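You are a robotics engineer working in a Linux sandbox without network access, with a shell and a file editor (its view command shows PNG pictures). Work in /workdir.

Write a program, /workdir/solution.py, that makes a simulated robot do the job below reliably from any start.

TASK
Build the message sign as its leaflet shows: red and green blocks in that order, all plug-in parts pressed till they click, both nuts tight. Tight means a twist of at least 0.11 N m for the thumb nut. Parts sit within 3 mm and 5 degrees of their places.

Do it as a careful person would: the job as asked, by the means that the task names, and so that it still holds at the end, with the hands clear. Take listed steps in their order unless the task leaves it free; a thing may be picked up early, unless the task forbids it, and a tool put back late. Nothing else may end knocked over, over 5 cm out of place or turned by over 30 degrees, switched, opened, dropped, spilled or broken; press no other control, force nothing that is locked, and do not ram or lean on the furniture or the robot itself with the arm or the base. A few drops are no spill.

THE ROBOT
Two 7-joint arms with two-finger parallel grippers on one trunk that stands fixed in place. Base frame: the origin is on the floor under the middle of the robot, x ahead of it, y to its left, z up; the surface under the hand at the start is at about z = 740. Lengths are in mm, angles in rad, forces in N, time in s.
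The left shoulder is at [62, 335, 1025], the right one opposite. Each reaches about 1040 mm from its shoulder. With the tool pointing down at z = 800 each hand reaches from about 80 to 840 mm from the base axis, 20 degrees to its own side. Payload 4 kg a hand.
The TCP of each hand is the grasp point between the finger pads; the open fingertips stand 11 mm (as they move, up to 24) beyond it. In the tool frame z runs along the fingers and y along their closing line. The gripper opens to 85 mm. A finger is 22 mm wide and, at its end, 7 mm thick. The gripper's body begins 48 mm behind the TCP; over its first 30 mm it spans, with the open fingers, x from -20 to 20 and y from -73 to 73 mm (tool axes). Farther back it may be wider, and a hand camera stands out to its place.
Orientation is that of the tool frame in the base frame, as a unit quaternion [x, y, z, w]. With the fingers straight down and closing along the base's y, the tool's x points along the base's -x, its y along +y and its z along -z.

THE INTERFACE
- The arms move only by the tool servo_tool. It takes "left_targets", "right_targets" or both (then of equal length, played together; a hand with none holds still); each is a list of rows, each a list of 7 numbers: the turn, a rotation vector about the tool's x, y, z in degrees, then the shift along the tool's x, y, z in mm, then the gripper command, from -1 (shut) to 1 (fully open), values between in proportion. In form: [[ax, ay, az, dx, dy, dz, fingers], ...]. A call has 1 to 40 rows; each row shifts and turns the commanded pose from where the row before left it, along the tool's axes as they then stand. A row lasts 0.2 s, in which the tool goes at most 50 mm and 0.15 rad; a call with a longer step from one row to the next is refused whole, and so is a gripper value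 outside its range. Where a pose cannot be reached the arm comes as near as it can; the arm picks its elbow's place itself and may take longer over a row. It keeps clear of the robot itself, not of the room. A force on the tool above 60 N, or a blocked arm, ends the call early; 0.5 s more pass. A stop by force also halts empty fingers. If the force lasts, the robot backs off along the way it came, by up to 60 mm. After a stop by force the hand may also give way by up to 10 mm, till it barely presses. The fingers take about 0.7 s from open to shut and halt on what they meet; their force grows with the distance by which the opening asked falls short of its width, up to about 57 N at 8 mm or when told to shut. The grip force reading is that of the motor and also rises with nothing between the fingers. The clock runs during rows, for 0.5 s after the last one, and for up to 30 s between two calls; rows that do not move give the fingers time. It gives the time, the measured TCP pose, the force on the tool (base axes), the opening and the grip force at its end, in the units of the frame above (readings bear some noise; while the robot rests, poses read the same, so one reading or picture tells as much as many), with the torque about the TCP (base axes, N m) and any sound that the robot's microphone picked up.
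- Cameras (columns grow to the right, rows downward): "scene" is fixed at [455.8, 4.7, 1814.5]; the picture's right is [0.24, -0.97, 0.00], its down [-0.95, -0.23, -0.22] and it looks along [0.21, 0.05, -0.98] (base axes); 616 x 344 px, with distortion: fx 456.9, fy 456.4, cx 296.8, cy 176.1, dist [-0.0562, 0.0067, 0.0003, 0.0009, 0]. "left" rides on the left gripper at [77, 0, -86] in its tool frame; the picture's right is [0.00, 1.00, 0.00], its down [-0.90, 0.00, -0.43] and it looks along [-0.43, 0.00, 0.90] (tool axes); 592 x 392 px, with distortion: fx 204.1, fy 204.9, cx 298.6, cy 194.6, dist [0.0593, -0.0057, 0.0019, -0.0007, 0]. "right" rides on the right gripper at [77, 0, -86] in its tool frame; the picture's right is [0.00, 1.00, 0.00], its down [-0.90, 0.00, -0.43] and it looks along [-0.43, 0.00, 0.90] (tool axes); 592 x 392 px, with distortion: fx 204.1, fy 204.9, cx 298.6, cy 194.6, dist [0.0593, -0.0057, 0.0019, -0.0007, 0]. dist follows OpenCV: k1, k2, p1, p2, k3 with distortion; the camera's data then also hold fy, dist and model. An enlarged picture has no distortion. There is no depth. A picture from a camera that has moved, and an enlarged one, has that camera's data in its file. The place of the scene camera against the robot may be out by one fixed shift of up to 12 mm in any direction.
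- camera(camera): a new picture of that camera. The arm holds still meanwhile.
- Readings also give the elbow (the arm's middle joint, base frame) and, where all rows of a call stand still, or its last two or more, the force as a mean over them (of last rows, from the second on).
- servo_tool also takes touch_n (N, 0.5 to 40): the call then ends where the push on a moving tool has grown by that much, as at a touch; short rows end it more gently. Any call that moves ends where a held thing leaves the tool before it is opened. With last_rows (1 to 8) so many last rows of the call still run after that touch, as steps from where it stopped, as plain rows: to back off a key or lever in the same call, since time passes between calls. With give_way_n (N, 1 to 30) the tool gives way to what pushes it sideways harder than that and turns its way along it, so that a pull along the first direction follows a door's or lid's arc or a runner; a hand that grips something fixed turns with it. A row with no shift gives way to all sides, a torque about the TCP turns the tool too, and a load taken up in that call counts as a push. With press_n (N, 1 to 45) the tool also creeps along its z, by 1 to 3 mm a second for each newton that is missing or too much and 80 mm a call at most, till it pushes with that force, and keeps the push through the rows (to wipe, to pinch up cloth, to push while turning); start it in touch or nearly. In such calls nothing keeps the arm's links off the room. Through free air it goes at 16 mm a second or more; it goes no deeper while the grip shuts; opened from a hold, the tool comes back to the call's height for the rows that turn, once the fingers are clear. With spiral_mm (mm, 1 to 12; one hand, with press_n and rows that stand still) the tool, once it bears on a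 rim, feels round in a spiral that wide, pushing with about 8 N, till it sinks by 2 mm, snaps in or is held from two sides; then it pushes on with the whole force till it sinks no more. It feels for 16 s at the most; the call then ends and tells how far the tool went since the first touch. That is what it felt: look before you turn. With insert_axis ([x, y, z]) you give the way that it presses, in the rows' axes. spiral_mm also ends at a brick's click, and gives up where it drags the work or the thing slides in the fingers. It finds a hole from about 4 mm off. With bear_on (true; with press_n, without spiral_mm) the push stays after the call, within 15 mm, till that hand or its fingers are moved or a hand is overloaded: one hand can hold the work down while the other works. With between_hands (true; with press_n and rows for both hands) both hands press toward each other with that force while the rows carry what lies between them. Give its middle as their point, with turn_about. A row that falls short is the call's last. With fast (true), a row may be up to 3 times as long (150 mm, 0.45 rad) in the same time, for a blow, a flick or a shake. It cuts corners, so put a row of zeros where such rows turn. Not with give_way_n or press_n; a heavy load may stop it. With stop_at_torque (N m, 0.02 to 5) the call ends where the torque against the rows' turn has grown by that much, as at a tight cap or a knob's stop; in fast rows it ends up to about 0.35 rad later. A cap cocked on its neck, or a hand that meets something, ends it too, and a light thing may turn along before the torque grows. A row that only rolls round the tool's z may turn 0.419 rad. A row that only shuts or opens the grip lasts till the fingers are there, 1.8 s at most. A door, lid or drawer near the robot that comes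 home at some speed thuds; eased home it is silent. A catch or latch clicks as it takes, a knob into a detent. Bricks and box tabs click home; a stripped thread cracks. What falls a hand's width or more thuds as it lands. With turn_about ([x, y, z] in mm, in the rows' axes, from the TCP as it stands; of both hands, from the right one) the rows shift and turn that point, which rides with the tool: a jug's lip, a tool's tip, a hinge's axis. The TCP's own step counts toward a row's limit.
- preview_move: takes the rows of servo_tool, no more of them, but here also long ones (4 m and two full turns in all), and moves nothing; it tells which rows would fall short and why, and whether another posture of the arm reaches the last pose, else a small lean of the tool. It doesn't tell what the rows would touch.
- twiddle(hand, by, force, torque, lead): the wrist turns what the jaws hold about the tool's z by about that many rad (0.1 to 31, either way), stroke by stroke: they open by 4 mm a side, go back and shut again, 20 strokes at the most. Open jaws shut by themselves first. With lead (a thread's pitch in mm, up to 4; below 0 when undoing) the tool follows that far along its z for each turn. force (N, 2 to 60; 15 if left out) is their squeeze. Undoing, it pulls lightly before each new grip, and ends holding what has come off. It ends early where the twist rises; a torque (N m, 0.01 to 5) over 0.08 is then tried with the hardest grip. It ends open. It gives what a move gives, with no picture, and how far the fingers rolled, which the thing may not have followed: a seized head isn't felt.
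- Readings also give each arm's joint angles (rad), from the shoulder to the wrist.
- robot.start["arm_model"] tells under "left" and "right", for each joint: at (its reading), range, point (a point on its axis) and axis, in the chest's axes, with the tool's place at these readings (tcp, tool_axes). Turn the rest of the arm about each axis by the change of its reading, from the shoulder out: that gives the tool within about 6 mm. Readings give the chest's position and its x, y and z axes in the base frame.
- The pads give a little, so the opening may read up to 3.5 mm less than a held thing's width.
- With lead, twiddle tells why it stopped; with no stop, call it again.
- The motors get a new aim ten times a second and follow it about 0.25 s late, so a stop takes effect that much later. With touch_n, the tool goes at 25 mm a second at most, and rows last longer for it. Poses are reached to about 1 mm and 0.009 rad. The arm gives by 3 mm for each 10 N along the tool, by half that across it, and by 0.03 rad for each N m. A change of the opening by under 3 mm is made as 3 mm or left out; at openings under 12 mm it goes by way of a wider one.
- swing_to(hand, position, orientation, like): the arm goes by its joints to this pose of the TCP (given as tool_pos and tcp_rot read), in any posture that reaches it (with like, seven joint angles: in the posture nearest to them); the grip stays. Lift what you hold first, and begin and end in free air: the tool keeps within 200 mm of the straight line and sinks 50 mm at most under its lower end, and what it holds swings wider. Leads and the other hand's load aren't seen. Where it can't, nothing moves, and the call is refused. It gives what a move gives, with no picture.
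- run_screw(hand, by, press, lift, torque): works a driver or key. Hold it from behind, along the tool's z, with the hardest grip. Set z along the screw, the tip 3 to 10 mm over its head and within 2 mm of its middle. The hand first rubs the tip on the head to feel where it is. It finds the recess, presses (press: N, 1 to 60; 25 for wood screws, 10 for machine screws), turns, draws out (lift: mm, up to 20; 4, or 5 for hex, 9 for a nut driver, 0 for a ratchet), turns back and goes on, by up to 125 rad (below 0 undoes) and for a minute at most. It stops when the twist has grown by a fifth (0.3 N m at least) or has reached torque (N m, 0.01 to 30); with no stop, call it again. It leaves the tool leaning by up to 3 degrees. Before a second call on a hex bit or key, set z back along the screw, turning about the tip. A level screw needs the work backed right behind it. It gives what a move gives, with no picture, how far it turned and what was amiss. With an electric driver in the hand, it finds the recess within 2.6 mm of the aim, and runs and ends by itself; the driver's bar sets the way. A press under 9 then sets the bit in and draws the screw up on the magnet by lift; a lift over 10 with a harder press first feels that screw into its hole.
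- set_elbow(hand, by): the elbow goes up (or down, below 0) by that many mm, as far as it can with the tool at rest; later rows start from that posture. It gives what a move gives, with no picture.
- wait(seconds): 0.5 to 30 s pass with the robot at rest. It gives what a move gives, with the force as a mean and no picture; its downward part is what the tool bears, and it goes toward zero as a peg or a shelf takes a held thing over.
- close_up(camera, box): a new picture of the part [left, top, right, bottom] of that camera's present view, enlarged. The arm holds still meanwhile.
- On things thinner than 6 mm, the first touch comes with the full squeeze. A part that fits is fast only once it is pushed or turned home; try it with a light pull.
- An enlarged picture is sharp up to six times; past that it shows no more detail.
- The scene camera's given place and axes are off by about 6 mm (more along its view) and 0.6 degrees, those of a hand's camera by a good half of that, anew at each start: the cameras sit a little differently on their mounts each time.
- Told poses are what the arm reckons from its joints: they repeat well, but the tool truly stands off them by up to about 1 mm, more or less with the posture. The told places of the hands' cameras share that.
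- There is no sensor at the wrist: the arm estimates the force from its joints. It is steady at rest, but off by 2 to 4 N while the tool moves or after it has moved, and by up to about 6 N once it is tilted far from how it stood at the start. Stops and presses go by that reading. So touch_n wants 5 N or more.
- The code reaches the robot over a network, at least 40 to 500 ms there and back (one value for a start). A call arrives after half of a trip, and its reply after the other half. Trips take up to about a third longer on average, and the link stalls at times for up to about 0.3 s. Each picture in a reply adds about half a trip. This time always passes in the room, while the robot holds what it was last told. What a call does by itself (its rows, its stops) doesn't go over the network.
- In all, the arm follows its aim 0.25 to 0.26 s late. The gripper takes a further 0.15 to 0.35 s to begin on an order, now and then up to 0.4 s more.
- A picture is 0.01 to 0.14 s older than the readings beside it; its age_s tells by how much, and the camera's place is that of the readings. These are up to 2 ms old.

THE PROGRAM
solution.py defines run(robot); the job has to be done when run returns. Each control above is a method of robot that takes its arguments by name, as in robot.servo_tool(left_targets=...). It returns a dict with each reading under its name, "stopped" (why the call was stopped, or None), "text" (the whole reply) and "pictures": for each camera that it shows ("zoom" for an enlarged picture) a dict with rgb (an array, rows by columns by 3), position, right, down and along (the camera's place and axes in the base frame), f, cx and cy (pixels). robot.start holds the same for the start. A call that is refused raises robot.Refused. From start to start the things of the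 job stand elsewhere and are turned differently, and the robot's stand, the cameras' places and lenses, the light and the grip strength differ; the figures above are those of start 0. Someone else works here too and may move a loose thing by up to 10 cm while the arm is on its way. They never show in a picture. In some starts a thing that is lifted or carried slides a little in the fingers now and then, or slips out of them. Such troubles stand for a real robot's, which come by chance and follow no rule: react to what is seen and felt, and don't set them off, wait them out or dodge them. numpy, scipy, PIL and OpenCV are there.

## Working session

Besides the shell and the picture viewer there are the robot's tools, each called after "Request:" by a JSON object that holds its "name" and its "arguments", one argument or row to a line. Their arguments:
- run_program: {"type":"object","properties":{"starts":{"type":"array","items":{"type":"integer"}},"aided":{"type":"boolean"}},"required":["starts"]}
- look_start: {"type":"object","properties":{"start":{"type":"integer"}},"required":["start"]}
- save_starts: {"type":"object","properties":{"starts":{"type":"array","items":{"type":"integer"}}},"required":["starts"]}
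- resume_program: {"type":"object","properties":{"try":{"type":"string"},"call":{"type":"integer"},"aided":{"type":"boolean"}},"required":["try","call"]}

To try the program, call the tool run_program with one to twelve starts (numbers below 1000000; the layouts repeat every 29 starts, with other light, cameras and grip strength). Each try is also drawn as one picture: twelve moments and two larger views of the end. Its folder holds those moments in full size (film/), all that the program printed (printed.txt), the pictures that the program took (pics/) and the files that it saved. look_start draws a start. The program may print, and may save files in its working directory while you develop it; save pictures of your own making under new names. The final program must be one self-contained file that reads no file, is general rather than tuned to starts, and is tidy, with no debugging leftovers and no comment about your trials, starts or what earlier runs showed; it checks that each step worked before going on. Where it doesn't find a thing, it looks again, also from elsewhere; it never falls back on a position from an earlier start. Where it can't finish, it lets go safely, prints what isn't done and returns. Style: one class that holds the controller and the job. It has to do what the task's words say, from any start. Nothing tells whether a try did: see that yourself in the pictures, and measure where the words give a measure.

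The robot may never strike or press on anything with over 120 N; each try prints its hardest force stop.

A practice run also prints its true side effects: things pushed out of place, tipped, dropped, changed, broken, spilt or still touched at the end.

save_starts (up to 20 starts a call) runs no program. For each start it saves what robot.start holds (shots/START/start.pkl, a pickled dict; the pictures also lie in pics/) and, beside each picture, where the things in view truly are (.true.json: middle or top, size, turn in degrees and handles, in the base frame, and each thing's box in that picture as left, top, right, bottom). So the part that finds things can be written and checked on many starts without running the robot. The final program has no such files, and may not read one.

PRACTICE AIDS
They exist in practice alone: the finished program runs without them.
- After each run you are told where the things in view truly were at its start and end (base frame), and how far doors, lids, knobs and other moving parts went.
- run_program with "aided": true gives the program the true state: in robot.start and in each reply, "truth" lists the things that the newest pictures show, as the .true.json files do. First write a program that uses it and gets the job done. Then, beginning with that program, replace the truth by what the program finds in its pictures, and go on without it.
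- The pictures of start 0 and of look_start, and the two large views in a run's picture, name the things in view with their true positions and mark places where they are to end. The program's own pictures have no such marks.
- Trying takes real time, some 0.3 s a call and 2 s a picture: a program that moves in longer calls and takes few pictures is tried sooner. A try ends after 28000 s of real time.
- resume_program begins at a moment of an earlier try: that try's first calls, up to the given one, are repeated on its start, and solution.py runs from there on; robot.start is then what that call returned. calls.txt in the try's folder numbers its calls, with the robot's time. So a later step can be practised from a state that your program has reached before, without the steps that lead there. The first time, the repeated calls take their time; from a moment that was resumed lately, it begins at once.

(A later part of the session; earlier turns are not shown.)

```bash
cd /workdir && cat p1_geom.py p4_plan.py p5_see.py
```

```text
from collections import namedtuple
from itertools import product

import cv2
import numpy as np
from scipy.ndimage import gaussian_filter1d
from scipy.optimize import least_squares
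from scipy.spatial import cKDTree
from scipy.spatial.transform import Rotation

HANDS = ("left", "right")
DOWN = np.diag([-1.0, 1.0, -1.0])
UP = np.array([0.0, 0.0, 1.0])
TABLE = 740.0
CRUISE = 840.0
CALIBRATION = ((-90, 180, 15, 0), (-90, 300, 25, 0), (0, 300, 5, 0), (0, 180, 32, 0), (0, 200, 20, 22),
               (90, 200, 20, 22), (90, 180, 15, 0), (90, 300, 25, 0))


def turn(vector):
    return Rotation.from_rotvec(np.radians(np.asarray(vector, float))).as_matrix()


def turn_of(matrix):
    return np.degrees(Rotation.from_matrix(matrix).as_rotvec())


def frame(position, axes=np.eye(3)):
    pose = np.eye(4)
    pose[:3, :3], pose[:3, 3] = axes, position
    return pose


def level(x, y, z, yaw=0.0):
    return frame((x, y, z), turn((0, 0, yaw)))


def spin(yaw):
    return level(0, 0, 0, yaw)


def apply(pose, points):
    return np.asarray(points, float) @ pose[:3, :3].T + pose[:3, 3]


def shifted(pose, by):
    return frame(pose[:3, 3] + by, pose[:3, :3])


def distance(first, second):
    return float(np.linalg.norm(first[:3, 3] - second[:3, 3]))


def angle(first, second):
    return float(np.linalg.norm(turn_of(first[:3, :3].T @ second[:3, :3])))


def leaning(heading, by):
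    """The lean that makes the fingers point toward a heading, by so many degrees."""
    return by * np.array([np.sin(np.radians(heading)), -np.cos(np.radians(heading))])


def yaw_of(pose):
    return float(np.degrees(np.arctan2(pose[1, 0], pose[0, 0])))


def wrap(angle, period=360.0):
    return (angle + period / 2) % period - period / 2


def tool_pose(position, yaw, lean=(0.0, 0.0)):
    return frame(position, turn((lean[0], lean[1], 0)) @ turn((0, 0, yaw)) @ DOWN)


def yaw_and_lean(pose):
    back = -pose[:3, 2]
    axis = np.cross(UP, back)
    lean = axis * np.degrees(np.arctan2(np.linalg.norm(axis), back[2])) / max(np.linalg.norm(axis), 1e-12)
    return yaw_of(turn(-lean) @ pose[:3, :3] @ DOWN), lean[:2]


def lean_of(pose):
    return float(np.linalg.norm(yaw_and_lean(pose)[1]))


def tip_depth(opening):
    return -32.85 + np.sqrt(57.15 ** 2 - (opening / 2 - 6.5) ** 2)


def project(view, points):
    seen = (np.asarray(points, float) - view["pose"][:3, 3]) @ view["pose"][:3, :3]
    depth = np.maximum(seen[..., 2], 1e-3)
    x, y = seen[..., 0] / depth, seen[..., 1] / depth
    if view.get("dist") is not None:
        k1, k2, p1, p2, k3 = view["dist"]
        r2 = np.minimum(x * x + y * y, 6.0)
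        gain = 1 + r2 * (k1 + r2 * (k2 + r2 * k3))
        x, y = (x * gain + 2 * p1 * x * y + p2 * (r2 + 2 * x * x),
                y * gain + p1 * (r2 + 2 * y * y) + 2 * p2 * x * y)
    return np.stack([view["cx"] + view["f"] * x, view["cy"] + view.get("fy", view["f"]) * y], -1)


def told_pose(picture):
    u, _, v = np.linalg.svd(np.stack([picture["right"], picture["down"], picture["along"]], 1))
    return frame(picture["position"], u @ v)


def hand_boxes(opening):
    """Boxes that cover the gripper in its tool frame, each as a middle and half sizes; the camera's is last."""
    tip = tip_depth(opening)
    fingers = [box for side in (-1, 1) for box in (((0, side * (opening / 2 + 4), tip - 19), (11, 4, 19)),
                                                   ((0, side * (opening / 2 + 15), tip - 48), (14, 16, 18)))]
    return fingers + [((0, 0, -63), (20, 73, 15)), ((0, 0, -190), (45, 45, 112)), ((75, 0, -105), (25, 40, 22))]


def notes(text): return [l[:150] for l in text.split('\n') if not l.startswith(('left','right','chest','clock'))] #DBG


    def cloud(self, *without):
        """Points on top of all that stands on the table."""
        placed = [(thing.kind, thing.pose) for thing in self.things if thing not in without]
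        placed += [(kind, self.seat(kind, x)) for kind, x in self.built]
        return np.vstack([self.unknown] + [apply(pose, TOPS[kind]) for kind, pose in placed])

    def seat(self, kind, x, turned=0.0):
        return self.sign @ level(x, 0, PARTS[kind]["seat"], turned)

    def merit(self, hand, pose, opening, cloud):
        """How well a pose suits a hand: above zero if it is in reach and clear of things."""
        if not self.reaches(hand, pose, 9):
            return -1.0
        room = clearance(cloud, pose, hand_boxes(opening)) - 1
        ease = min(self.slack(hand, pose), 50) / 25 + 1 - abs(self.winding(hand, pose)) / 155
        return min(room, 7) + ease if room > 0 else -1.0

    def best_grasp(self, hand, pose, ways, cloud):
        """The best of some ways (the part's turn, the tool on it, the width to hold) to take a part, or None."""
        plans = [Grasp(self.merit(hand, pose @ spin(yaw) @ tool, width + spare, cloud) - cost - lean_of(tool) / 15,
                       hand, yaw, tool, width, width + spare)
                 for yaw, tool, width in ways for spare, cost in ((14, 0), (8, 0.5))]
        return max((plan for plan in plans if plan.merit > -1), key=lambda plan: plan.merit, default=None)

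    def plan_direct(self, kind, pose, x, cloud):
        """The best grasp with which one hand can both take a part and fit it, and the part's turn in the sign."""
        part, tool, plans = PARTS[kind], grasp_of(kind), []
        for hand in HANDS:
            for turned in (0, 180) if kind != "nut" else range(0, 360, 30):
                fitting = self.seat(kind, x, turned) @ tool
                yaws = (0, 180) if part["period"] else range(0, 360, 15)
                if is_long(kind):
                    yaws = [turned + 180 * (kind != "board" and abs(wrap(yaw_of(pose) - yaw_of(self.sign))) > 90)]
                ease = self.merit(hand, fitting, part["width"] + 8, cloud if is_long(kind) else self.unknown)
                if ease > 0 and self.reaches(hand, fitting, 20) and (kind != "nut" or self.winding(hand, fitting) < 0):
                    grasp = self.best_grasp(hand, pose, [(yaw, tool, part["width"]) for yaw in yaws], cloud)
                    plans += [(grasp.merit + ease, grasp, turned)] if grasp else []
        return max(plans, key=lambda plan: plan[0], default=None)

    def free_places(self, thing, grasp, cloud):
        """Places on the bare mat where a hand can set a small part down, the roomiest first."""
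        spots = level_grid((420, -480), (720, 480), TABLE, 12).reshape(-1, 3)
        room = cKDTree(cloud[:, :2]).query(spots[:, :2])[0] - PARTS[thing.kind]["size"][1] / 2
        yaws = [yaw_of(thing.pose) + grasp.yaw] if thing.kind == "holder" else (0, 90, -90)
        order = np.argsort(np.linalg.norm(spots[:, :2] - (560, 0), axis=1) / 25 - np.minimum(room, 40))
        for spot, yaw in product(spots[order][room[order] > 10], yaws):
            if self.merit(grasp.hand, level(*spot, yaw) @ grasp.tool, grasp.opening, cloud) > 5:
                yield level(*spot, yaw)

    def plan_shift(self, thing, suits):
        """A grasp on a small part, leaning if need be, and a free place for it that suits."""
        kind, cloud = thing.kind, self.cloud(thing)
        length, width, _ = PARTS[kind]["size"]
        tips = 3.5 if kind == "card" else PARTS[kind]["tips"]
        ways = [(yaw, grasp_at(0, tips + 8 * np.sin(np.radians(lean)), across, lean), across)
                for yaw in range(0, 360, 90 if PARTS[kind]["period"] else 30) for lean in (0, 15, 25, 35, 45)
                for across in [length if yaw % 180 else width]]
        grasps = filter(None, (self.best_grasp(hand, thing.pose, ways, cloud) for hand in HANDS))
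        for grasp in sorted(grasps, key=lambda grasp: -grasp.merit):
            for place in self.free_places(thing, grasp, cloud):
                if suits(place @ spin(-grasp.yaw), cloud):
                    return grasp, place
        return None

    def plan_plate(self, cloud):
        """The nearest place for the plate where every seat is in easy reach and that leaves room to pull far parts
        nearer: the grasp (None if it can stay), the place, and the space that it needs."""
        plate, tool, pulls = self.plate, grasp_of("plate"), []
        loose = [thing for thing in self.things if thing.kind in SMALL]
        for thing in self.things:
            rest = PARTS[thing.kind]["lies"] and self.nearest("rest", thing.pose, self.things)
            if rest and not self.reaches(*self.outer_grasp(thing)):
                pull = self.plan_pull(thing, rest, self.cloud(thing, rest, plate, *loose))
                pulls += pull[-1] if pull else []
        seats = ((STUD, HANDS), (19, HANDS), (-19, HANDS), (-STUD, HANDS), (70, ["left"]), (-70, ["right"]))
        sign = np.vstack([TOPS[kind] + PARTS[kind]["seat"] * UP for kind in ("plate", "bezel")])

        def suits(pose, room, slack, space):
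            return (all(max(self.slack(hand, pose @ frame((x, 0, 35), DOWN)) for hand in hands) > slack for x, hands in seats)
                    and clearance(cloud, pose, SWEEP["plate"]) > room
                    and all(clearance(apply(pose, sign), *step) > room / 2 for step in space))

        if suits(plate.pose, 10, 30, pulls):
            return None, plate.pose, []
        shifts = sorted(product(range(0, -200, -10), range(-120, 121, 15)), key=np.linalg.norm)
        for demands, shift, yaw in product(((24, 40, pulls), (12, 30, pulls), (12, 50, []), (12, 30, [])), shifts, (90, 84, 96)):
            place = level(*(plate.pose[:2, 3] + shift), TABLE, yaw)
            if suits(place, *demands):
                for hand, end in (("left", 0), ("right", 180), ("left", 180), ("right", 0)):
                    grasp = self.best_grasp(hand, plate.pose, [(end, tool, 58)], cloud)
                    if grasp and self.merit(hand, place @ spin(end) @ tool, grasp.opening, cloud) > 0:
                        return grasp, place, [(place, SWEEP["plate"]), (place @ spin(end) @ tool, hand_boxes(72))]
        return None

    def outer_grasp(self, thing):
        """The hand on a long part's side of the sign, and the tool's pose on the part's outer half."""
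        left = thing.pose[1, 3] > self.plate.pose[1, 3]
        return HANDS[not left], thing.pose @ spin(180 * (left != (thing.pose[1, 0] > 0))) @ grasp_of(thing.kind)

    def rail_grasps(self, rest):
        """Ways to hold a rest by the near end of a rail, which stands out from under the part on it."""
        near = rest.pose @ spin(-90 if np.sin(np.radians(yaw_of(rest.pose))) > 0 else 90)
        for lean in (15, 22, 30):
            tilt = np.radians(lean)
            for y in (-RAIL, RAIL):
                tool = level(0, y, 0) @ grasp_at(-28.5 - 11 * np.cos(tilt), 1.5 + 11 * np.sin(tilt), 10, lean)
                for hand in HANDS:
                    if self.reaches(hand, near @ tool):
                        yield hand, np.linalg.inv(rest.pose) @ near @ tool

    def plan_pull(self, thing, rest, cloud):
        """The shortest pull on a rest, first aside and then nearer, that lets a hand take its part: the hand, its
        grasp, the corners of the way and the space that it needs."""
        taker, take = self.outer_grasp(thing)
        shifts = sorted(product(range(0, -160, -6), range(-90, 91, 15), [0]), key=np.linalg.norm)
        for room, shift in product((6, 3), np.array(shifts)):
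            path = [rest.pose, shifted(rest.pose, shift * (0, 1, 0)), shifted(rest.pose, shift)]
            way = [first + share * (second - first) for first, second in zip(path, path[1:])
                   for share in (0.25, 0.5, 0.75, 1) if distance(first, second)]
            space = [(shifted(take, shift), hand_boxes(68))] + [(pose, SWEEP["rest"]) for pose in way[::-1]]
            if self.reaches(taker, shifted(take, shift), 20) and all(clearance(cloud, *step) > room for step in space):
                for hand, tool in self.rail_grasps(rest):
                    holds = [(pose @ tool, hand_boxes(24)) for pose in (rest.pose, *way)]
                    if all(clearance(cloud, *step) > 4 and self.reaches(hand, step[0]) for step in holds):
                        return hand, tool, path, space + holds
        return None

    def scan(self):
        """Views of the whole table from above; each scan is taken from a little elsewhere."""
        x, y = ((625, 0), (570, -60), (610, 50))[self.surveys % 3]
        self.surveys += 1
        views = []
        for hand, yaw, places in (("right", 90, (-450, -280, -110, 20)), ("left", -90, (380, 210, 40))):
            for place in places:
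                self.travel(hand, tool_pose((x, place + y, 1000), yaw, leaning(0, 8)))
                views.append(dict(self.shoot(hand, box=(0.12, 0, 0.88, 0.77)), hand=hand))
        return views

    def take_stock(self, views, wanted):
        """Lists the wanted parts that the views show, and notes what else stands on the table."""
        views = [dict(view, pose=view["told"] @ self.fix[view["hand"]]) for view in views]
        maps = table_maps(views)
        things = [thing for thing in self.things if thing in self.pulled or thing.kind == "rest" and "board" not in wanted]
        taken = footprint("plate", self.sign, 4) if self.built else np.zeros(GRID.shape[:2], bool)
        for kind in ("surround", "plate", "board", "bezel", "window"):
            pose = find_long(kind, views, taken) if kind in wanted else None
            if pose is not None:
                things.append(Thing(kind, pose))
                taken |= footprint(kind, pose, 4)
                if PARTS[kind]["lies"] and not self.nearest("rest", pose, things):
                    things.append(Thing("rest", shifted(pose, -14 * UP)))
        for kind in SMALL:
            likeness = maps[kind] * ~taken
            for place in self.doubtful:
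                likeness[np.linalg.norm(GRID[..., :2] - place, axis=2) < 25] *= 0.5
            for place, _ in zip(peaks(likeness), range(wanted.count(kind) or kind == "holder")):
                things.append(Thing(kind, level(*place, TABLE)))
                if PARTS[kind]["period"]:
                    above = min(views, key=lambda view: np.linalg.norm(view["pose"][:2, 3] - place))
                    things[-1].pose = search(OUTLINES[kind], [above], things[-1].pose, (14, 14), range(0, 180, 6), 1.0)[0]
                taken |= np.linalg.norm(GRID[..., :2] - place, axis=2) < SMALL[kind][0] + 4
        known = morph(taken, cv2.MORPH_DILATE, 11)
        for thing in things:
            known |= footprint(thing.kind, thing.pose, 14)
        self.things, self.unknown = things, unknown_things(maps, known)
        self.plate = next((thing for thing in things if thing.kind == "plate"), self.plate)
        print('stock',[(t.kind,*t.pose[:2,3].round().astype(int).tolist(),round(yaw_of(t.pose))) for t in things]) #DBG
        return maps

    @staticmethod
    def nearest(kind, pose, things):
        near = [thing for thing in things if thing.kind == kind and distance(thing.pose, pose) < 60]
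        return min(near, key=lambda thing: distance(thing.pose, pose), default=None)

    def read_leaflet(self, maps):
        """The order of the blocks, read from the leaflet that stands behind the parts."""
        back = self.unknown[self.unknown[:, 2] > TABLE + 15]
        paper = back[at_cells(maps["paper"], back) > 0.5]
        middle = np.median(paper[:, 1]) if len(paper) else 0.0
        foot = back[np.abs(back[:, 1] - middle) < 120, 0].min(initial=1000)
        for aside, span in ((-50, 340), (60, 300), (-140, 280), (0, 420)):
            hand = "left" if middle + aside > 0 else "right"
            point = np.array((foot + 40, middle + aside, TABLE + 45))
            self.travel(hand, self.viewpoint(hand, point, span, 180, 8, leaning(0, 55)))
            view = self.shoot(hand, box=(0.18, 0, 0.82, 0.62))
            order = read_strip(view, view["f"] / span)
            if order:
                return order
        raise Trouble("the leaflet could not be read")

    def is_free(self, hand, pose, cloud):
        return self.reaches(hand, pose) and clearance(cloud, pose, hand_boxes(85)) > 15

    def calibration_poses(self, hand, block):
        """Poses that show a block from all sides, leaning more where they are out of reach."""
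        top, cloud, poses = block.pose[:3, 3] + 14 * UP, self.cloud(), []
        ahead = self.outward(hand, top)
        for roll, span, tilt, lean in CALIBRATION:
            options = [self.viewpoint(hand, top, span, 180 + ahead + roll, tilt, leaning(ahead, lean + more))
                       for more in (0, 8, 16, 24)]
            poses += [pose for pose in options if self.is_free(hand, pose, cloud)][:1]
        return poses

    def calibrate(self, hand, block):
        """Finds how the camera sits on its hand from views of one block from all sides."""
        part, views, marks, guess = PARTS[block.kind], [], [], block.pose
        dots = around((0, 0, 14), 17)
        for pose in self.calibration_poses(hand, block):
            self.travel(hand, pose)
            view = self.shoot(hand, around(guess[:3, 3] + 14 * UP, 38))
            rough, _ = search(part, [view], guess, (18, 18), np.arange(0, 90, 3), 0.5)
            rough = level(*rough[:3, 3], yaw_of(guess) + wrap(yaw_of(rough) - yaw_of(guess), 90))
            pose, agree, _ = fit(part, [view], rough, (3, 3, 3, 2, 2, 3), spans=(1.0, 0.6, 0.4))
            if agree > 0.7:
                guess = guess if views else level(*pose[:2, 3], TABLE, yaw_of(pose))
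                views.append(view)
                marks.append(project(view, apply(pose, dots)))
        if len(views) < 6:
            print('calib few',len(views)) #DBG
            return False

        def misses(x):
            fix, place = frame(x[:3], turn(x[3:6])), level(x[6], x[7], TABLE, x[8])
            return np.concatenate([(project(dict(view, pose=view["told"] @ fix), apply(place, dots)) - mark).ravel()
                                   * distance(view["told"], place) / view["f"]
                                   for view, mark in zip(views, marks)] + [x[:3] / 30, x[3:6] / 4])

        best = least_squares(misses, [0] * 6 + [*guess[:2, 3], yaw_of(guess)], loss="soft_l1", f_scale=0.3)
        print('calib',hand,len(views),best.x.round(2),np.abs(best.fun).max().round(2),best.fun.std().round(2)) #DBG
        if np.percentile(np.abs(best.fun), 90) > 0.8:
            return False
        self.fix[hand] = frame(best.x[:3], turn(best.x[3:6]))
        return True

    def viewpoints(self, kind, pose):
        """Free poses from which a part shows well, each from another side. A block is seen across a corner."""
        top, cloud, options = pose[:3, 3] + PARTS[kind]["size"][2] * UP, self.cloud(), []
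        block = kind in ("red", "green")
        for hand in HANDS:
            ahead = self.outward(hand, top)
            for lean, roll, tilt in product((0, 15, 30, 45), range(-120, 121, 15), (15, 34) if block else (15,)):
                tool = self.viewpoint(hand, top, 270 if is_long(kind) else 185, 180 + ahead + roll, tilt, leaning(ahead, lean))
                eye = (tool @ self.mount[hand])[:3, 3] - top
                side = np.degrees(np.arctan2(eye[1], eye[0]))
                slant = np.degrees(np.arccos(eye[2] / np.linalg.norm(eye)))
                cost = abs(slant - (36 if block else 12)) + lean / 8 + abs(roll) / 30 + distance(tool, self.aim[hand]) / 60
                if block:
                    cost += abs(wrap(side - yaw_of(pose) - 45, 90))
                if is_long(kind):
                    cost += abs(wrap(180 + ahead + roll - yaw_of(pose) - 90, 180)) / 2
                options.append((cost, side, hand, tool))
        used = []
        for _, side, hand, tool in sorted(options, key=lambda option: option[0]):
            if len(used) < 3 and all(abs(wrap(side - other)) > 50 for other in used) and self.is_free(hand, tool, cloud):
                used.append(side)
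                yield hand, tool

    def inspect(self, thing):
        """Looks closely at a part where it was last seen, and corrects its pose."""
        kind = thing.kind
        for hand, tool in self.viewpoints(kind, thing.pose):
            self.travel(hand, tool, 85)
            view = self.shoot(hand, apply(thing.pose, corners(kind, 32)))
            pose, shows = locate(kind, view, thing.pose, 24, 6 if is_long(kind) else PARTS[kind]["period"] / 2)
            if shows > SHOWS:
                thing.pose = pose
                if kind == "board" and locate(kind, view, pose @ spin(180), 3, 0)[1] > shows + 0.03:
                    thing.pose = pose @ spin(180)
                if kind not in ("red", "green"):
                    return
                labelled = by_label(view, pose)
                if labelled is not None:
                    thing.pose = labelled
                    return
        self.doubtful.append(thing.pose[:2, 3])
        raise Trouble(f"the {NAMES[kind]} is not where it was seen")

    def sign_model(self):
        """The edges that the sign shows as it now stands."""
        kinds = [kind for kind, _ in self.built]
        top = next((kind for kind in ("bezel", "surround", "board") if kind in kinds), "plate")
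        part = PARTS[top]
        edges = edges_in((1, 0, -1), outline(0, 0, 24, 344, 58, 24)) if top == "surround" else part["edges"]
        edges = edges + part["seat"] * np.eye(9)[2]
        for kind, x in self.built:
            if top == "board" and not is_long(kind):
                own = PARTS[kind]["edges"][::7] + (x, 0, PARTS[kind]["seat"], *[0] * 6)
                edges = np.vstack([edges[np.abs(edges[:, 0] - x) > PARTS[kind]["size"][0] / 2], own])
        return dict(part, edges=edges, size=(*part["size"][:2], part["seat"] + part["size"][2]))

    def refit_sign(self, view):
        """Corrects the sign's pose from a view, and tells whether it was there."""
        boxes = [body(kind, shifted(self.seat(kind, x), -UP)) for kind, x in self.built if not is_long(kind)]
        guess = level(*self.sign[:2, 3], TABLE, yaw_of(self.sign))
        sign, agree, left = fit(self.sign_model(), [dict(view, boxes=view["boxes"] + boxes)], guess,
                                (2, 2, 0.3, 0.1, 0.1, 0.3))
        print('  sign',round(agree,2),sign[:3,3].round(2),round(yaw_of(sign),2),left[:3].round(2)) #DBG
        if agree > 0.5:
            self.sign = sign
        return agree > 0.5

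    def find_sign(self, hand):
        """Looks for the sign all round the place where it was."""
        kind = "surround" if ("surround", 0) in self.built else "plate"
        outer = dict(PARTS[kind], edges=PARTS[kind]["edges"][:len(outline(0, 0, 0, 344, 58))])
        last = level(*self.sign[:2, 3], TABLE, yaw_of(self.sign))
        for aside in (0, 60, -60):
            spot = self.viewpoint(hand, last[:3, 3] + (0, aside, 0), 330, 180, 0, leaning(0, 15))
            self.travel(hand, self.raised(hand, spot, 0))
            view = self.shoot(hand, apply(last, corners("plate", 130)))
            pose, shows = locate(kind, view, shifted(last, UP * PARTS[kind]["seat"]), 115, 20, outer)
            self.sign = level(*pose[:2, 3], TABLE, yaw_of(pose))
            if shows > 0.3 and self.refit_sign(view):
                return
        self.sign = last
        raise Trouble("the sign is not where it was")

    def note_hold(self, hand):
        """Measures how a part sits in the fingers while it still lies on the table, where its height is known."""
        kind, guess = self.held[hand].kind, self.measured(hand) @ self.hold[hand]
        view = self.shoot(hand, apply(guess, corners(kind, 12)))
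        guess = view["tool"] @ self.hold[hand]
        pose, agree, _ = fit(PARTS[kind], [view], guess, (1.5, 0.5, 0.1, 0.2, 0.2, 0.5 if PARTS[kind]["period"] else 0.01))
        ch=np.linalg.inv(guess) @ pose; print('  taken',round(agree,2),ch[:3,3].round(2),turn_of(ch[:3,:3]).round(2)) #DBG
        if agree > 0.4:
            self.hold[hand] = np.linalg.inv(view["tool"]) @ pose
        self.taken = self.hold[hand]

    def sight(self, hand, x):
        """Measures in one picture how far the part has slid in the fingers and where the sign stands."""
        kind = self.held[hand].kind
        part, pose = PARTS[kind], self.measured(hand) @ self.hold[hand]
        goal = corners("plate", 8) if is_long(kind) else around((x, 0, 18), 60)
        view = self.shoot(hand, np.vstack([apply(pose, corners(kind, 12)), apply(self.sign, goal)]))
        doubt = (1, 0.5, 1, 0.5, 1, 0.4) if is_long(kind) else (0.2, 0.3, 2, 0.5, 0.7, 0.5 if part["period"] else 0.01)
        guess = view["tool"] @ self.taken
        fits = [(slid, *fit(part, [view], shifted(guess, -slid * UP), doubt)) for slid in (0, 3, 6, 9)]
        _, pose, agree, _ = max(fits, key=lambda found: found[2] - found[0] / 100)
        ch=np.linalg.inv(guess) @ pose; print('  held',round(agree,2),ch[:3,3].round(2),turn_of(ch[:3,:3]).round(2),[round(f[2],2) for f in fits]) #DBG
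        if agree < 0.4:
            raise Trouble(f"the {NAMES[kind]} has shifted in the fingers")
        self.hold[hand] = np.linalg.inv(view["tool"]) @ pose
        found = self.refit_sign(dict(view, boxes=view["boxes"] + [body(kind, pose)]))
        if found and kind == "nut":
            self.sign = shifted(self.sign, stud_offset(view, self.seat(kind, x)[:3, 3]))
        return found

    def check(self, hand, kind, x):
        """Makes sure in a picture that a part sits in its place."""
        yaw = 180 if is_long(kind) else yaw_and_lean(self.aim[hand])[0]
        for attempt, (span, tilt) in enumerate(((170, 25), (200, 10), (150, 32))):
            if attempt == 2:
                self.find_sign(hand)
            seat = self.seat(kind, x)
            spot = self.viewpoint(hand, seat[:3, 3], span + 80 * is_long(kind), yaw, tilt, leaning(0, 15 * is_long(kind)))
            self.travel(hand, self.raised(hand, spot, 0), 85)
            view = self.shoot(hand, apply(seat, corners(kind, 30)))
            pose, agree, _ = fit(PARTS[kind], [view], seat, (2, 2, 2, 1, 1, 2), spans=(3, 2, 1, 0.5))
            miss = np.linalg.inv(seat) @ pose
            print('  CHECK',kind,round(agree,2),miss[:3,3].round(2),turn_of(miss[:3,:3]).round(2)) #DBG
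            if agree > 0.5 and np.linalg.norm(miss[:3, 3]) < 3:
                return
        raise Trouble(f"the {NAMES[kind]} does not show in its place")
```

```bash
cd /workdir && cat p2_vision.py p2b_survey.py
```

```text
def level_grid(low, high, z, cell):
    x, y = np.meshgrid(np.arange(low[0], high[0], cell), np.arange(low[1], high[1], cell), indexing="ij")
    return np.dstack([x, y, np.full_like(x, z)])


def around(point, half):
    return np.asarray(point, float) + [[half * i, half * j, 0] for i in (-1, 1) for j in (-1, 1)]


def outline(x, y, z, length, width, wall=0.0, hollow=False, steps=(1.0, 3.0)):
    """Edge samples of a rectangle: point, normal away from the material, height of the wall below."""
    rows = []
    for axis, (across, along) in enumerate(((length, width), (width, length))):
        spread = np.linspace(-along / 2 + 0.8, along / 2 - 0.8, int(along / steps[axis]))
        for side in (-1, 1):
            edge = np.zeros((len(spread), 6))
            edge[:, axis], edge[:, 1 - axis] = side * across / 2, spread
            edge[:, 3 + axis] = -side if hollow else side
            rows.append(edge + (x, y, z, 0, 0, wall))
    return np.vstack(rows)


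def circle(x, y, z, radius, wall=0.0, hollow=False, count=24):
    bearing = (np.arange(count) + 0.5) * 2 * np.pi / count
    spokes = np.stack([np.cos(bearing), np.sin(bearing)], 1)
    return np.column_stack([spokes * radius + (x, y), np.full(count, z), -spokes if hollow else spokes,
                            np.full(count, wall)])


def edges_in(mix, *groups):
    """Edge samples together with the mix of red, green and blue in which their material is the brighter side."""
    rows = np.vstack(groups)
    return np.column_stack([rows, np.tile(mix, (len(rows), 1))])


def stud_holes(z):
    return [circle(x, 0, z, 2.95, hollow=True, count=32) for x in (-STUD, STUD)]


STUD, STUD_TOP = 158.0, 48.0
SLOTS = 38.6 * (2.5 - np.arange(6))
END_SLOT = 131.8
RAIL = 105.0
DOTS = [circle(4.673 * (i - 3.5), 4.673 * (j - 3.5), 14, 1.93, count=8) for i in range(8) for j in range(8)]

# A part's frame has its origin in the middle of its underside, and the jaws close along its y.
# width: between the jaws; tips: height of the fingertips on it; lies, seat: height of its underside on the table and
# in the sign; period: the turn after which it looks the same from above (0: any); clear, entered: the heights over
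# its seat above which it touches nothing, and below which it has found its opening.
BLOCK = dict(size=(38, 38, 14), width=38, tips=3.5, lies=0, seat=15, period=90, clear=11, entered=3.9)
PARTS = {
    "plate": dict(size=(344, 58, 8), width=58, tips=2, lies=0, seat=0, period=180,
                  edges=edges_in((0, -0.55, 1), outline(0, 0, 8, 344, 58))),
    "board": dict(size=(332, 44, 8), width=44, tips=-2.5, lies=14, seat=12, period=360, clear=38, entered=3.5,
                  edges=edges_in((1, 0, 0), outline(0, 0, 8, 286, 36), circle(END_SLOT, 0, 6.9, 3.2, hollow=True),
                                 *[outline(x, y, 6.9, 12.4 if x == -END_SLOT else 20.4, 2.9, hollow=True)
                                   for x in (*SLOTS, -END_SLOT) for y in (-12.9, 12.9)])),
    "surround": dict(size=(344, 58, 24), width=58, tips=6, lies=0, seat=8, period=180, clear=42, entered=3.5,
                     edges=edges_in((1, 0, -1), outline(0, 0, 24, 344, 58, 24), *stud_holes(24),
                                    outline(0, 0, 24, 292, 50, 24, True, (99, 3)))),
    "window": dict(size=(344, 58, 3), width=58, tips=-3, lies=14, seat=32, period=180, clear=18, entered=6.5,
                   edges=edges_in((0, -1, 0), outline(0, 0, 3, 344, 58), *stud_holes(3))),
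    "bezel": dict(size=(344, 58, 5), width=58, tips=-2, lies=14, seat=35, period=180, clear=15, entered=5.5,
                  edges=edges_in((0.25, -1, 0.25), outline(0, 0, 5, 344, 58, 5),
                                 outline(0, 0, 5, 220, 39.2, 5, True, (99, 3)))),
    "rest": dict(size=(220, 72, 14), lies=0, period=180,
                 edges=edges_in((1, 0, 0), outline(0, 0, 3, 200, 72, steps=(99, 3)),
                                *[outline(x, 0, 14, 10, 72, 11, steps=(1, 1)) for x in (-RAIL, RAIL)])),
    "holder": dict(size=(30, 30, 10), width=30, tips=2.5, lies=0, period=90,
                   edges=edges_in((1, 0, 0), outline(0, 0, 10, 30, 30, steps=(1, 1)), circle(0, 0, 10, 4, hollow=True))),
    "red": dict(BLOCK, edges=edges_in((1, -1, 0), *DOTS)),
    "green": dict(BLOCK, edges=edges_in((-1, 1, 0), *DOTS)),
    "card": dict(size=(20, 38, 14), width=21.6, tips=7.7, lies=0, seat=15, period=180, clear=11, entered=6.5,
                 edges=np.vstack([edges_in((-0.5, -0.5, 1), outline(0, 0, 6.6, 20, 38, 1.6, steps=(1, 1))),
                                  edges_in((1, 0, 0), outline(0, 0, 14, 15.4, 21.6, steps=(1, 1)))])),
    "buzzer": dict(size=(18, 18, 15), width=18, tips=6.5, lies=0, seat=15, period=0, clear=11, entered=3.6,
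                   edges=edges_in((0, -1, 0), circle(0, 0, 14.5, 8.95, 9.5, count=48),
                                  circle(0, 0, 15, 1.5, hollow=True, count=32))),
    "nut": dict(size=(22, 22, 15), width=21.5, tips=4, lies=0, seat=40, period=0, clear=14, entered=6,
                edges=edges_in((1, 0, -1), circle(0, 0, 14.3, 10.6, 14, count=64))),
}

CELL = 2.0
GRID = level_grid((300, -720), (1060, 620), TABLE + 12, CELL)
MAT = np.float32([105, 145, 108])
SMALL = {"red": (19, 29), "green": (19, 29), "card": (19, 24), "buzzer": (9, 14), "nut": (11, 16), "holder": (15, 23)}


def sample(view, image, points):
    """Values of an image of this view at points in the room, and whether they are in the picture."""
    pixels = project(view, points).astype(np.float32)
    inside = np.all((pixels > 1.5) & (pixels < np.array(image.shape[1::-1]) - 2.5), -1)
    values = cv2.remap(image, pixels[..., 0], pixels[..., 1], cv2.INTER_CUBIC, borderMode=cv2.BORDER_REPLICATE)
    return values, inside


def hidden(view, points):
    """Which points lie behind one of the boxes that stand in this view."""
    covered = np.zeros(np.shape(points)[:-1], bool)
    for pose, half in view.get("boxes", ()):
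        back = np.linalg.inv(pose)
        eye = apply(back, view["pose"][:3, 3])
        ray = apply(back, points) - eye + 1e-9
        first, second = (-np.asarray(half) - eye) / ray, (np.asarray(half) - eye) / ray
        enter, leave = np.minimum(first, second).max(-1), np.maximum(first, second).min(-1)
        covered |= (enter < np.minimum(leave, 1)) & (leave > 0)
    return covered


def silhouette(view, edges, pose):
    """The part's edge samples as this view sees them: a wall that faces the camera ends at its foot."""
    normals = edges[:, 3:5] @ pose[:3, :2].T
    facing = np.sum(normals * (view["pose"][:3, 3] - apply(pose, edges[:, :3])), 1) > 0
    return edges[:, :3] - np.outer(facing * edges[:, 5], UP), normals


def slopes(view, mix, grid, blur):
    """Directions of the steps in a mix of colours on a level grid of points, each of about unit length."""
    values, inside = sample(view, np.float32(view["rgb"] @ mix), grid)
    values = cv2.GaussianBlur(values, (0, 0), blur)
    slope = np.dstack(np.gradient(values)) * blur * 2.5
    seen = cv2.erode((inside & ~hidden(view, grid)).astype(np.uint8), np.ones((5, 5), np.uint8))
    return slope / (np.linalg.norm(slope, axis=2, keepdims=True) + 8) * seen[..., None], seen


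def search(part, views, guess, reach, yaws, cell, allowed=None):
    """The level pose near a guess at which the part's edges best match the views, and how well (up to 1)."""
    top = guess[2, 3] + part["size"][2]
    radius = int(np.hypot(*part["size"][:2]) / 2 / cell * 1.15 + 12 / cell)
    margin = np.asarray(reach) + radius * cell
    grid = level_grid(guess[:2, 3] - margin, guess[:2, 3] + margin, top, cell)
    mix = part["edges"][0, 6:]
    edges = part["edges"][np.all(part["edges"][:, 6:] == mix, 1)]
    fields = [slopes(view, mix, grid, 1.3) for view in views]
    count = sum(seen for _, seen in fields).astype(np.float32)
    field = (sum(slope for slope, _ in fields) / np.maximum(count, 1)[..., None]).astype(np.float32)
    field = np.dstack([field, np.minimum(count, 1)])
    places = grid[radius:-radius, radius:-radius]
    best = (-1.0, guess)
    for yaw in yaws:
        pose = level(*guess[:3, 3], yaw)
        local, normals = silhouette(views[0], edges, pose)
        points = apply(pose, local if len(views) == 1 else edges[:, :3])
        if len(views) == 1:
            eye = views[0]["pose"][:3, 3]
            points = eye + (points - eye) * ((top - eye[2]) / (points[:, 2:] - eye[2]))
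        cells = np.clip(np.round((points[:, :2] - guess[:2, 3]) / cell).astype(int) + radius, 0, 2 * radius)
        kernel = np.zeros((2 * radius + 1, 2 * radius + 1, 3), np.float32)
        np.add.at(kernel, tuple(cells.T), np.column_stack([-normals[:, :2], np.ones(len(cells))]) / len(cells))
        along, across, seen = (cv2.matchTemplate(field[..., k], kernel[..., k], cv2.TM_CCORR) for k in range(3))
        score = (along + across) / np.maximum(seen, 0.8 * seen.max() + 1e-6)
        if allowed is not None:
            score = np.where(allowed(places), score, -1)
        peak = np.unravel_index(np.argmax(score), score.shape)
        if score[peak] > best[0]:
            best = (float(score[peak]), level(*places[peak][:2], guess[2, 3], yaw))
    return best[1], best[0]


def edge_hits(view, part, pose, span):
    """Looks across each visible edge sample for the step of colour nearest to it."""
    local, normals = silhouette(view, part["edges"], pose)
    points = apply(pose, local)
    pixel = np.linalg.norm(points - view["pose"][:3, 3], axis=1).mean() / view["f"]
    pace = pixel / 3
    offsets = np.arange(-int((span + 3 * pixel) / pace), int((span + 3 * pixel) / pace) + 1) * pace
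    colours, inside = sample(view, np.float32(view["rgb"]), points[:, None] + offsets[:, None] * normals[:, None])
    values = np.einsum("ijk,ik->ij", colours, part["edges"][:, 6:])
    visible = inside[:, np.abs(offsets) <= span].all(1) & ~hidden(view, points)
    drop = -gaussian_filter1d(values, 2.5, axis=1, order=1) * 8
    crest = (drop >= np.roll(drop, 1, 1)) & (drop > np.roll(drop, -1, 1)) & (np.abs(offsets) <= span + pixel / 2)
    merit = np.where(crest, drop, 0) * np.exp(-0.5 * (offsets / (span + pixel)) ** 2)
    peak = np.clip(np.argmax(merit, 1), 1, len(offsets) - 2)
    before, at, after = (drop[np.arange(len(peak)), peak + k] for k in (-1, 0, 1))
    found = visible & (merit.max(1) > 4)
    offset = offsets[peak] + pace * np.clip((before - after) / np.minimum(2 * (before - 2 * at + after), -1e-6), -1, 1)
    hits = points + offset[:, None] * normals
    planes = np.cross(hits - view["pose"][:3, 3], np.cross(pose[:3, 2], normals))
    planes /= np.linalg.norm(planes, axis=1, keepdims=True)
    rows = np.column_stack([local, hits, planes, np.sum(planes * normals, 1), at / (at + 15), np.full(len(at), pixel)])
    return rows[found], int(visible.sum())


def fit(part, views, guess, doubt, spans=(2.0, 1.0, 0.5)):
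    """Fits the part's pose to the edges in the views. Doubt is that of the guess, in the part's axes (mm,
    degrees). Returns the pose, the share of visible edges that agree, and the doubt that is left."""
    pose, spread, agree = guess, 0.0, 0.0
    prior = np.diag(1 / np.r_[doubt, 0.1] ** 2)
    normal = prior
    for span in spans:
        found = [edge_hits(view, part, pose, span) for view in views]
        rows, visible = np.vstack([rows for rows, _ in found]), sum(count for _, count in found)
        if len(rows) < 12:
            return guess, 0.0, np.asarray(doubt, float)
        local, hits, planes, (lean, strength, pixel) = rows[:, :3], rows[:, 3:6], rows[:, 6:9], rows[:, 9:].T
        for scale in np.geomspace(span, max(span / 4, 0.12), 6):
            miss = np.sum(planes * (apply(pose, local) - hits), 1) + spread * lean
            own = planes @ pose[:3, :3]
            slope = np.column_stack([own, np.radians(np.cross(local, own)), lean])
            weight = strength / (1 + (miss / scale) ** 2) ** 2 / pixel ** 2
            change = np.linalg.inv(guess) @ pose
            normal = slope.T @ (weight[:, None] * slope) + prior
            step = -np.linalg.solve(normal, slope.T @ (weight * miss)
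                                    + prior @ np.r_[change[:3, 3], turn_of(change[:3, :3]), spread])
            pose, spread = pose @ frame(step[:3], turn(step[3:6])), spread + step[6]
        agree = np.sum(np.abs(miss) < 0.15 + 0.6 * pixel) / visible
    return pose, float(agree), np.sqrt(np.diag(np.linalg.inv(normal)))[:6]


def is_long(kind):
    return PARTS[kind]["size"][0] > 100


def corners(kind, margin=0.0):
    length, width, height = PARTS[kind]["size"]
    return np.array([(i * (length / 2 + margin), j * (width / 2 + margin), z)
                     for i in (-1, 1) for j in (-1, 1) for z in (0, height)])


def body(kind, pose):
    """The box that a part fills."""
    half = np.array(PARTS[kind]["size"]) / 2
    return pose @ frame((0, 0, half[2])), half


def grasp_at(x, z, width, lean):
    """The tool with its fingertips at a place and its camera on the +x side, toward which the fingers lean."""
    axes = turn((0, -lean, 0)) @ turn((0, 0, 180)) @ DOWN
    return frame(np.array([x, 0, z]) - axes[:, 2] * tip_depth(width), axes)


def grasp_of(kind):
    """The tool in a part's frame. A long part is held near enough to one end for the camera to see it."""
    return grasp_at(70.0 * is_long(kind), PARTS[kind]["tips"], PARTS[kind]["width"], 0)


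def locate(kind, view, guess, reach, swing, part=None):
    """A part that lies level within reach (mm) and swing (degrees) of a guess: its pose and how well it shows."""
    part = part or PARTS[kind]
    cell, pace = (1.0, 0.5) if is_long(kind) else (0.5, 3.0)
    yaws = yaw_of(guess) + pace * np.arange(-(swing // pace), swing // pace + 1) if part["period"] else [yaw_of(guess)]
    rough, score = search(part, [view], guess, (reach, reach), yaws, cell)
    pose, agree, _ = fit(part, [view], rough, (2, 2, 0.4, 0.1, 0.1, 2 if part["period"] else 0.01),
                         spans=(2 * cell, cell * 1.2, 0.5))
    print('  locate',kind,round(score,2),round(agree,2),pose[:3,3].round(1),round(yaw_of(pose),2)) #DBG
    return level(*pose[:2, 3], guess[2, 3], yaw_of(pose)), min(score, agree)



def stud_offset(view, foot):
    """How far a stud, bright against the bezel, stands from the place expected for its foot; zero if unclear."""
    middle = foot + 3.2 * UP
    grid = level_grid(middle[:2] - 9, middle[:2] + 9.1, middle[2], 0.2)
    light = np.uint8(np.clip(sample(view, np.float32(view["rgb"].mean(2)), grid)[0], 0, 255))
    bright = morph(morph(light > 1.25 * cv2.medianBlur(light, 61) + 4, cv2.MORPH_OPEN, 3), cv2.MORPH_CLOSE, 7)
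    labels = cv2.connectedComponents(np.uint8(bright))[1]
    blob = bright & (labels == labels[len(labels) // 2, len(labels) // 2])
    print('  stud',blob.sum()*.04,(grid[blob].mean(0) - middle).round(2) if blob.any() else None) #DBG
    if not 22 < blob.sum() * 0.2 ** 2 < 45:
        return np.zeros(3)
    return grid[blob].mean(0) - middle

def from_above(view, grid):
    """The view's colours on a level grid, balanced so that the mat looks as usual, and which cells it sees."""
    colours, inside = sample(view, np.float32(view["rgb"]), grid)
    colours, seen = np.maximum(colours, 0), inside & ~hidden(view, grid)
    green = seen & (colours[..., 1] > 1.12 * colours[..., ::2].max(-1))
    return colours * (MAT / np.median(colours[green], 0) if green.sum() > 200 else 1), seen


def ramp(value, low, high):
    return np.clip((value - low) / (high - low), 0, 1)


def morph(mask, operation, size):
    return cv2.morphologyEx(np.uint8(mask), operation, np.ones((int(size),) * 2, np.uint8)) > 0


def shades(colours):
    """How much each cell looks like the mat, like paper and like each kind of small part, from 0 to 1."""
    fine = np.log(colours[..., 1] + 20)
    grain = cv2.medianBlur(np.float32(np.abs(fine - cv2.medianBlur(np.float32(fine), 3))), 5)
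    red, green, blue = np.moveaxis(np.log(cv2.GaussianBlur(colours, (0, 0), 0.6) + 8), -1, 0)
    grey = ramp(abs(green - red), 0.24, 0.14) * ramp(abs(green - blue), 0.3, 0.15)
    paper = ramp(green, 4.8, 5.0) * grey
    return {
        "mat": ramp(abs(green - red - 0.31), 0.2, 0.12) * ramp(abs(green - blue - 0.27), 0.2, 0.12)
        * ramp(grain, 0.035, 0.015),
        "paper": paper,
        "holder": paper,
        "red": ramp(red - green, 0.0, 0.3) * ramp(green - blue, 0.6, 0.35),
        "green": ramp(grain, 0.015, 0.04) * ramp(green - np.maximum(red, blue), 0.02, 0.12),
        "card": 3.5 * ramp(blue - green, -0.02, 0.12) * ramp(blue - red, 0.2, 0.35),
        "buzzer": ramp(green, 4.85, 4.5) * grey,
        "nut": ramp(green - blue, 0.35, 0.6) * ramp(red - green, -0.25, -0.05) * ramp(red - green, 0.7, 0.5),
    }


def ring_mean(values, inner, outer):
    reach = int(outer / CELL)
    radius = CELL * np.hypot(*np.mgrid[-reach:reach + 1, -reach:reach + 1])
    kernel = np.float32((radius >= inner) & (radius <= outer))
    return cv2.filter2D(np.float32(values), -1, kernel / kernel.sum(), borderType=cv2.BORDER_CONSTANT)


def footprint(kind, pose, margin=0.0):
    """The cells of the table's grid that a part covers."""
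    local = apply(np.linalg.inv(pose), GRID)
    return np.all(np.abs(local[..., :2]) < np.array(PARTS[kind]["size"][:2]) / 2 + margin, -1)


def at_cells(values, points):
    cells = np.clip((points[..., :2] - GRID[0, 0, :2]) / CELL + 0.5, 0, np.array(values.shape) - 1).astype(int)
    return values[cells[..., 0], cells[..., 1]]


def table_maps(views):
    """For each place of the table, how much it looks like the mat, like paper and like each kind of small part."""
    sights = [from_above(view, GRID) for view in views]
    aside = np.array([np.where(seen, np.linalg.norm(GRID[..., :2] - view["pose"][:2, 3], axis=2), np.inf)
                      for view, (_, seen) in zip(views, sights)])
    maps = dict.fromkeys(("mat", "paper", *SMALL), 0)
    for number, (colours, seen) in enumerate(sights):
        shade = shades(colours)
        for kind in ("mat", "paper"):
            maps[kind] = maps[kind] + shade[kind] * seen * (aside.argmin(0) == number)
        for kind, (filled, clear) in SMALL.items():
            like = np.minimum(ring_mean(shade[kind] * seen, 0, filled), 1) - ring_mean(shade[kind], clear, clear + 6)
            like *= ramp(ring_mean(shade["mat"] * seen, clear + 2, clear + 12), 0.1, 0.75)
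            maps[kind] = np.maximum(maps[kind], like * seen * (aside[number] < aside.min(0) + 130))
    return maps


def peaks(likeness):
    """The places of the table's grid that stand out, best first."""
    likeness = likeness.copy()
    while likeness.max() > 0.25:
        place = GRID[np.unravel_index(np.argmax(likeness), likeness.shape)]
        yield place[:2]
        likeness[np.linalg.norm(GRID - place, axis=2) < 30] = 0


def find_long(kind, views, taken):
    """The pose of a long part in the survey, outside the cells that are taken, or None."""
    part = PARTS[kind]
    middle = level(*GRID.mean((0, 1))[:2], TABLE + part["lies"])
    for yaws in (np.arange(66, 114, 1.5), np.arange(0, 180, 1.5)):
        pose, score = search(part, views, middle, (300, 520), yaws, 2.5, lambda places: ~at_cells(taken, places))
        if score > 0.3:
            return pose
    return None


def read_strip(view, scale):
    """The colours of the blocks in the leaflet's picture of the finished sign, from left to right, or None.
    The scale is in pixels to a millimetre."""
    colours = cv2.GaussianBlur(np.float32(view["rgb"]), (0, 0), 0.9 * scale)
    bright = colours.min(2) > np.percentile(colours.min(2), 70)
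    red, green, blue = np.moveaxis(np.log(colours / np.median(colours[bright], 0) + 0.03), -1, 0)
    is_red = (red - green > 0.25) & (green - blue < 0.25)
    is_green = (green - red > 0.25) & (green - blue > 0.1)
    lit = morph(morph(is_red | is_green, cv2.MORPH_CLOSE, 4 * scale), cv2.MORPH_OPEN, 6 * scale)
    count, labels = cv2.connectedComponents(np.uint8(lit))
    best = (0.55, None)
    for label in range(1, count):
        bar = labels == label
        places = np.argwhere(bar)[:, ::-1]
        _, sides, axes = np.linalg.svd(places - places.mean(0), full_matrices=False)
        along = places @ axes[0] * np.sign(axes[0, 0])
        rim = morph(bar, cv2.MORPH_DILATE, 6 * scale) & ~bar
        if not (70 < np.ptp(along) / scale < 200 and 4.5 < sides[0] / sides[1] < 9.5) or np.median(green[rim]) > -0.7:
            continue
        bins = np.digitize(along, np.linspace(along.min(), along.max(), len(SLOTS) + 1)[1:-1])
        shares = np.bincount(bins, is_red[bar] * 1.0 - is_green[bar]) / np.maximum(np.bincount(bins), 1)
        if np.abs(shares).min() > best[0]:
            best = (np.abs(shares).min(), ["red" if share > 0 else "green" for share in shares])
    return best[1]


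def by_label(view, pose):
    """A block's pose with its y toward a labelled side, where the pins are, or None if the view leaves doubt."""
    eye = apply(np.linalg.inv(pose), view["pose"][:3, 3])
    side = 90 * np.floor(np.degrees(np.arctan2(eye[1], eye[0])) / 90)
    spots = [[(19, y, z) for y in row for z in (8, 9, 10)] for row in ((-6, -2, 2, 6), (-16, -14, 14, 16))]
    shade = []
    for yaw in (side, side + 90):
        middle, ends = sample(view, np.float32(view["rgb"].mean(2)), apply(pose @ spin(yaw), spots))[0].mean(1)
        shade.append(middle / ends)
    print('  label',np.round(shade,2)) #DBG
    if min(shade) > 0.8 or np.ptp(shade) < 0.15:
        return None
    return pose @ spin(side + 90 * np.argmin(shade) - 90)


def unknown_things(maps, known):
    """Points on whatever is neither mat nor a known part. With no mat in front of it, it is beyond the table's
    edge; with none behind it, it stands at the back, as the leaflet does, and is taken to rise steeply."""
    mat = morph(maps["mat"] > 0.5, cv2.MORPH_OPEN, 3)
    other = morph(~mat & ~known, cv2.MORPH_OPEN, 3)
    beyond, behind = np.cumsum(mat, 0) == 0, np.cumsum(mat[::-1], 0)[::-1] == 0
    height = np.where(beyond, -5, np.maximum(1.7 * CELL * np.cumsum(behind & other, 0), 10))
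    return np.dstack([GRID[..., :2], TABLE + height])[::3, ::3][other[::3, ::3]]


def tops(kind):
    """Points on the upper faces of a part."""
    length, width, height = PARTS[kind]["size"]
    faces = [(0, length, width, height)]
    if kind == "plate":
        faces += [(x, 5, 5, z) for x in (-STUD, STUD) for z in (STUD_TOP / 2, STUD_TOP)]
    if kind == "rest":
        faces = [(0, length, width, 3)] + [(x, 10, width, height) for x in (-RAIL, RAIL)]
    return np.array([(at + x, y, z) for at, length, width, z in faces
                     for x in np.linspace(-length / 2, length / 2, int(length / 5) + 2)
                     for y in np.linspace(-width / 2, width / 2, int(width / 5) + 2)])


def clearance(points, pose, boxes):
    """The least distance from the points to boxes that are given in the frame of a pose, up to 30 mm."""
    local = apply(np.linalg.inv(pose), points[np.abs(points[:, :2] - pose[:2, 3]).max(1) < 230])
    least = 30.0
    for middle, half in boxes:
        beyond = np.abs(local - middle) - half
        gaps = np.linalg.norm(np.maximum(beyond, 0), axis=1) + np.minimum(beyond.max(1), 0)
        least = gaps.min(initial=least)
    return least
```

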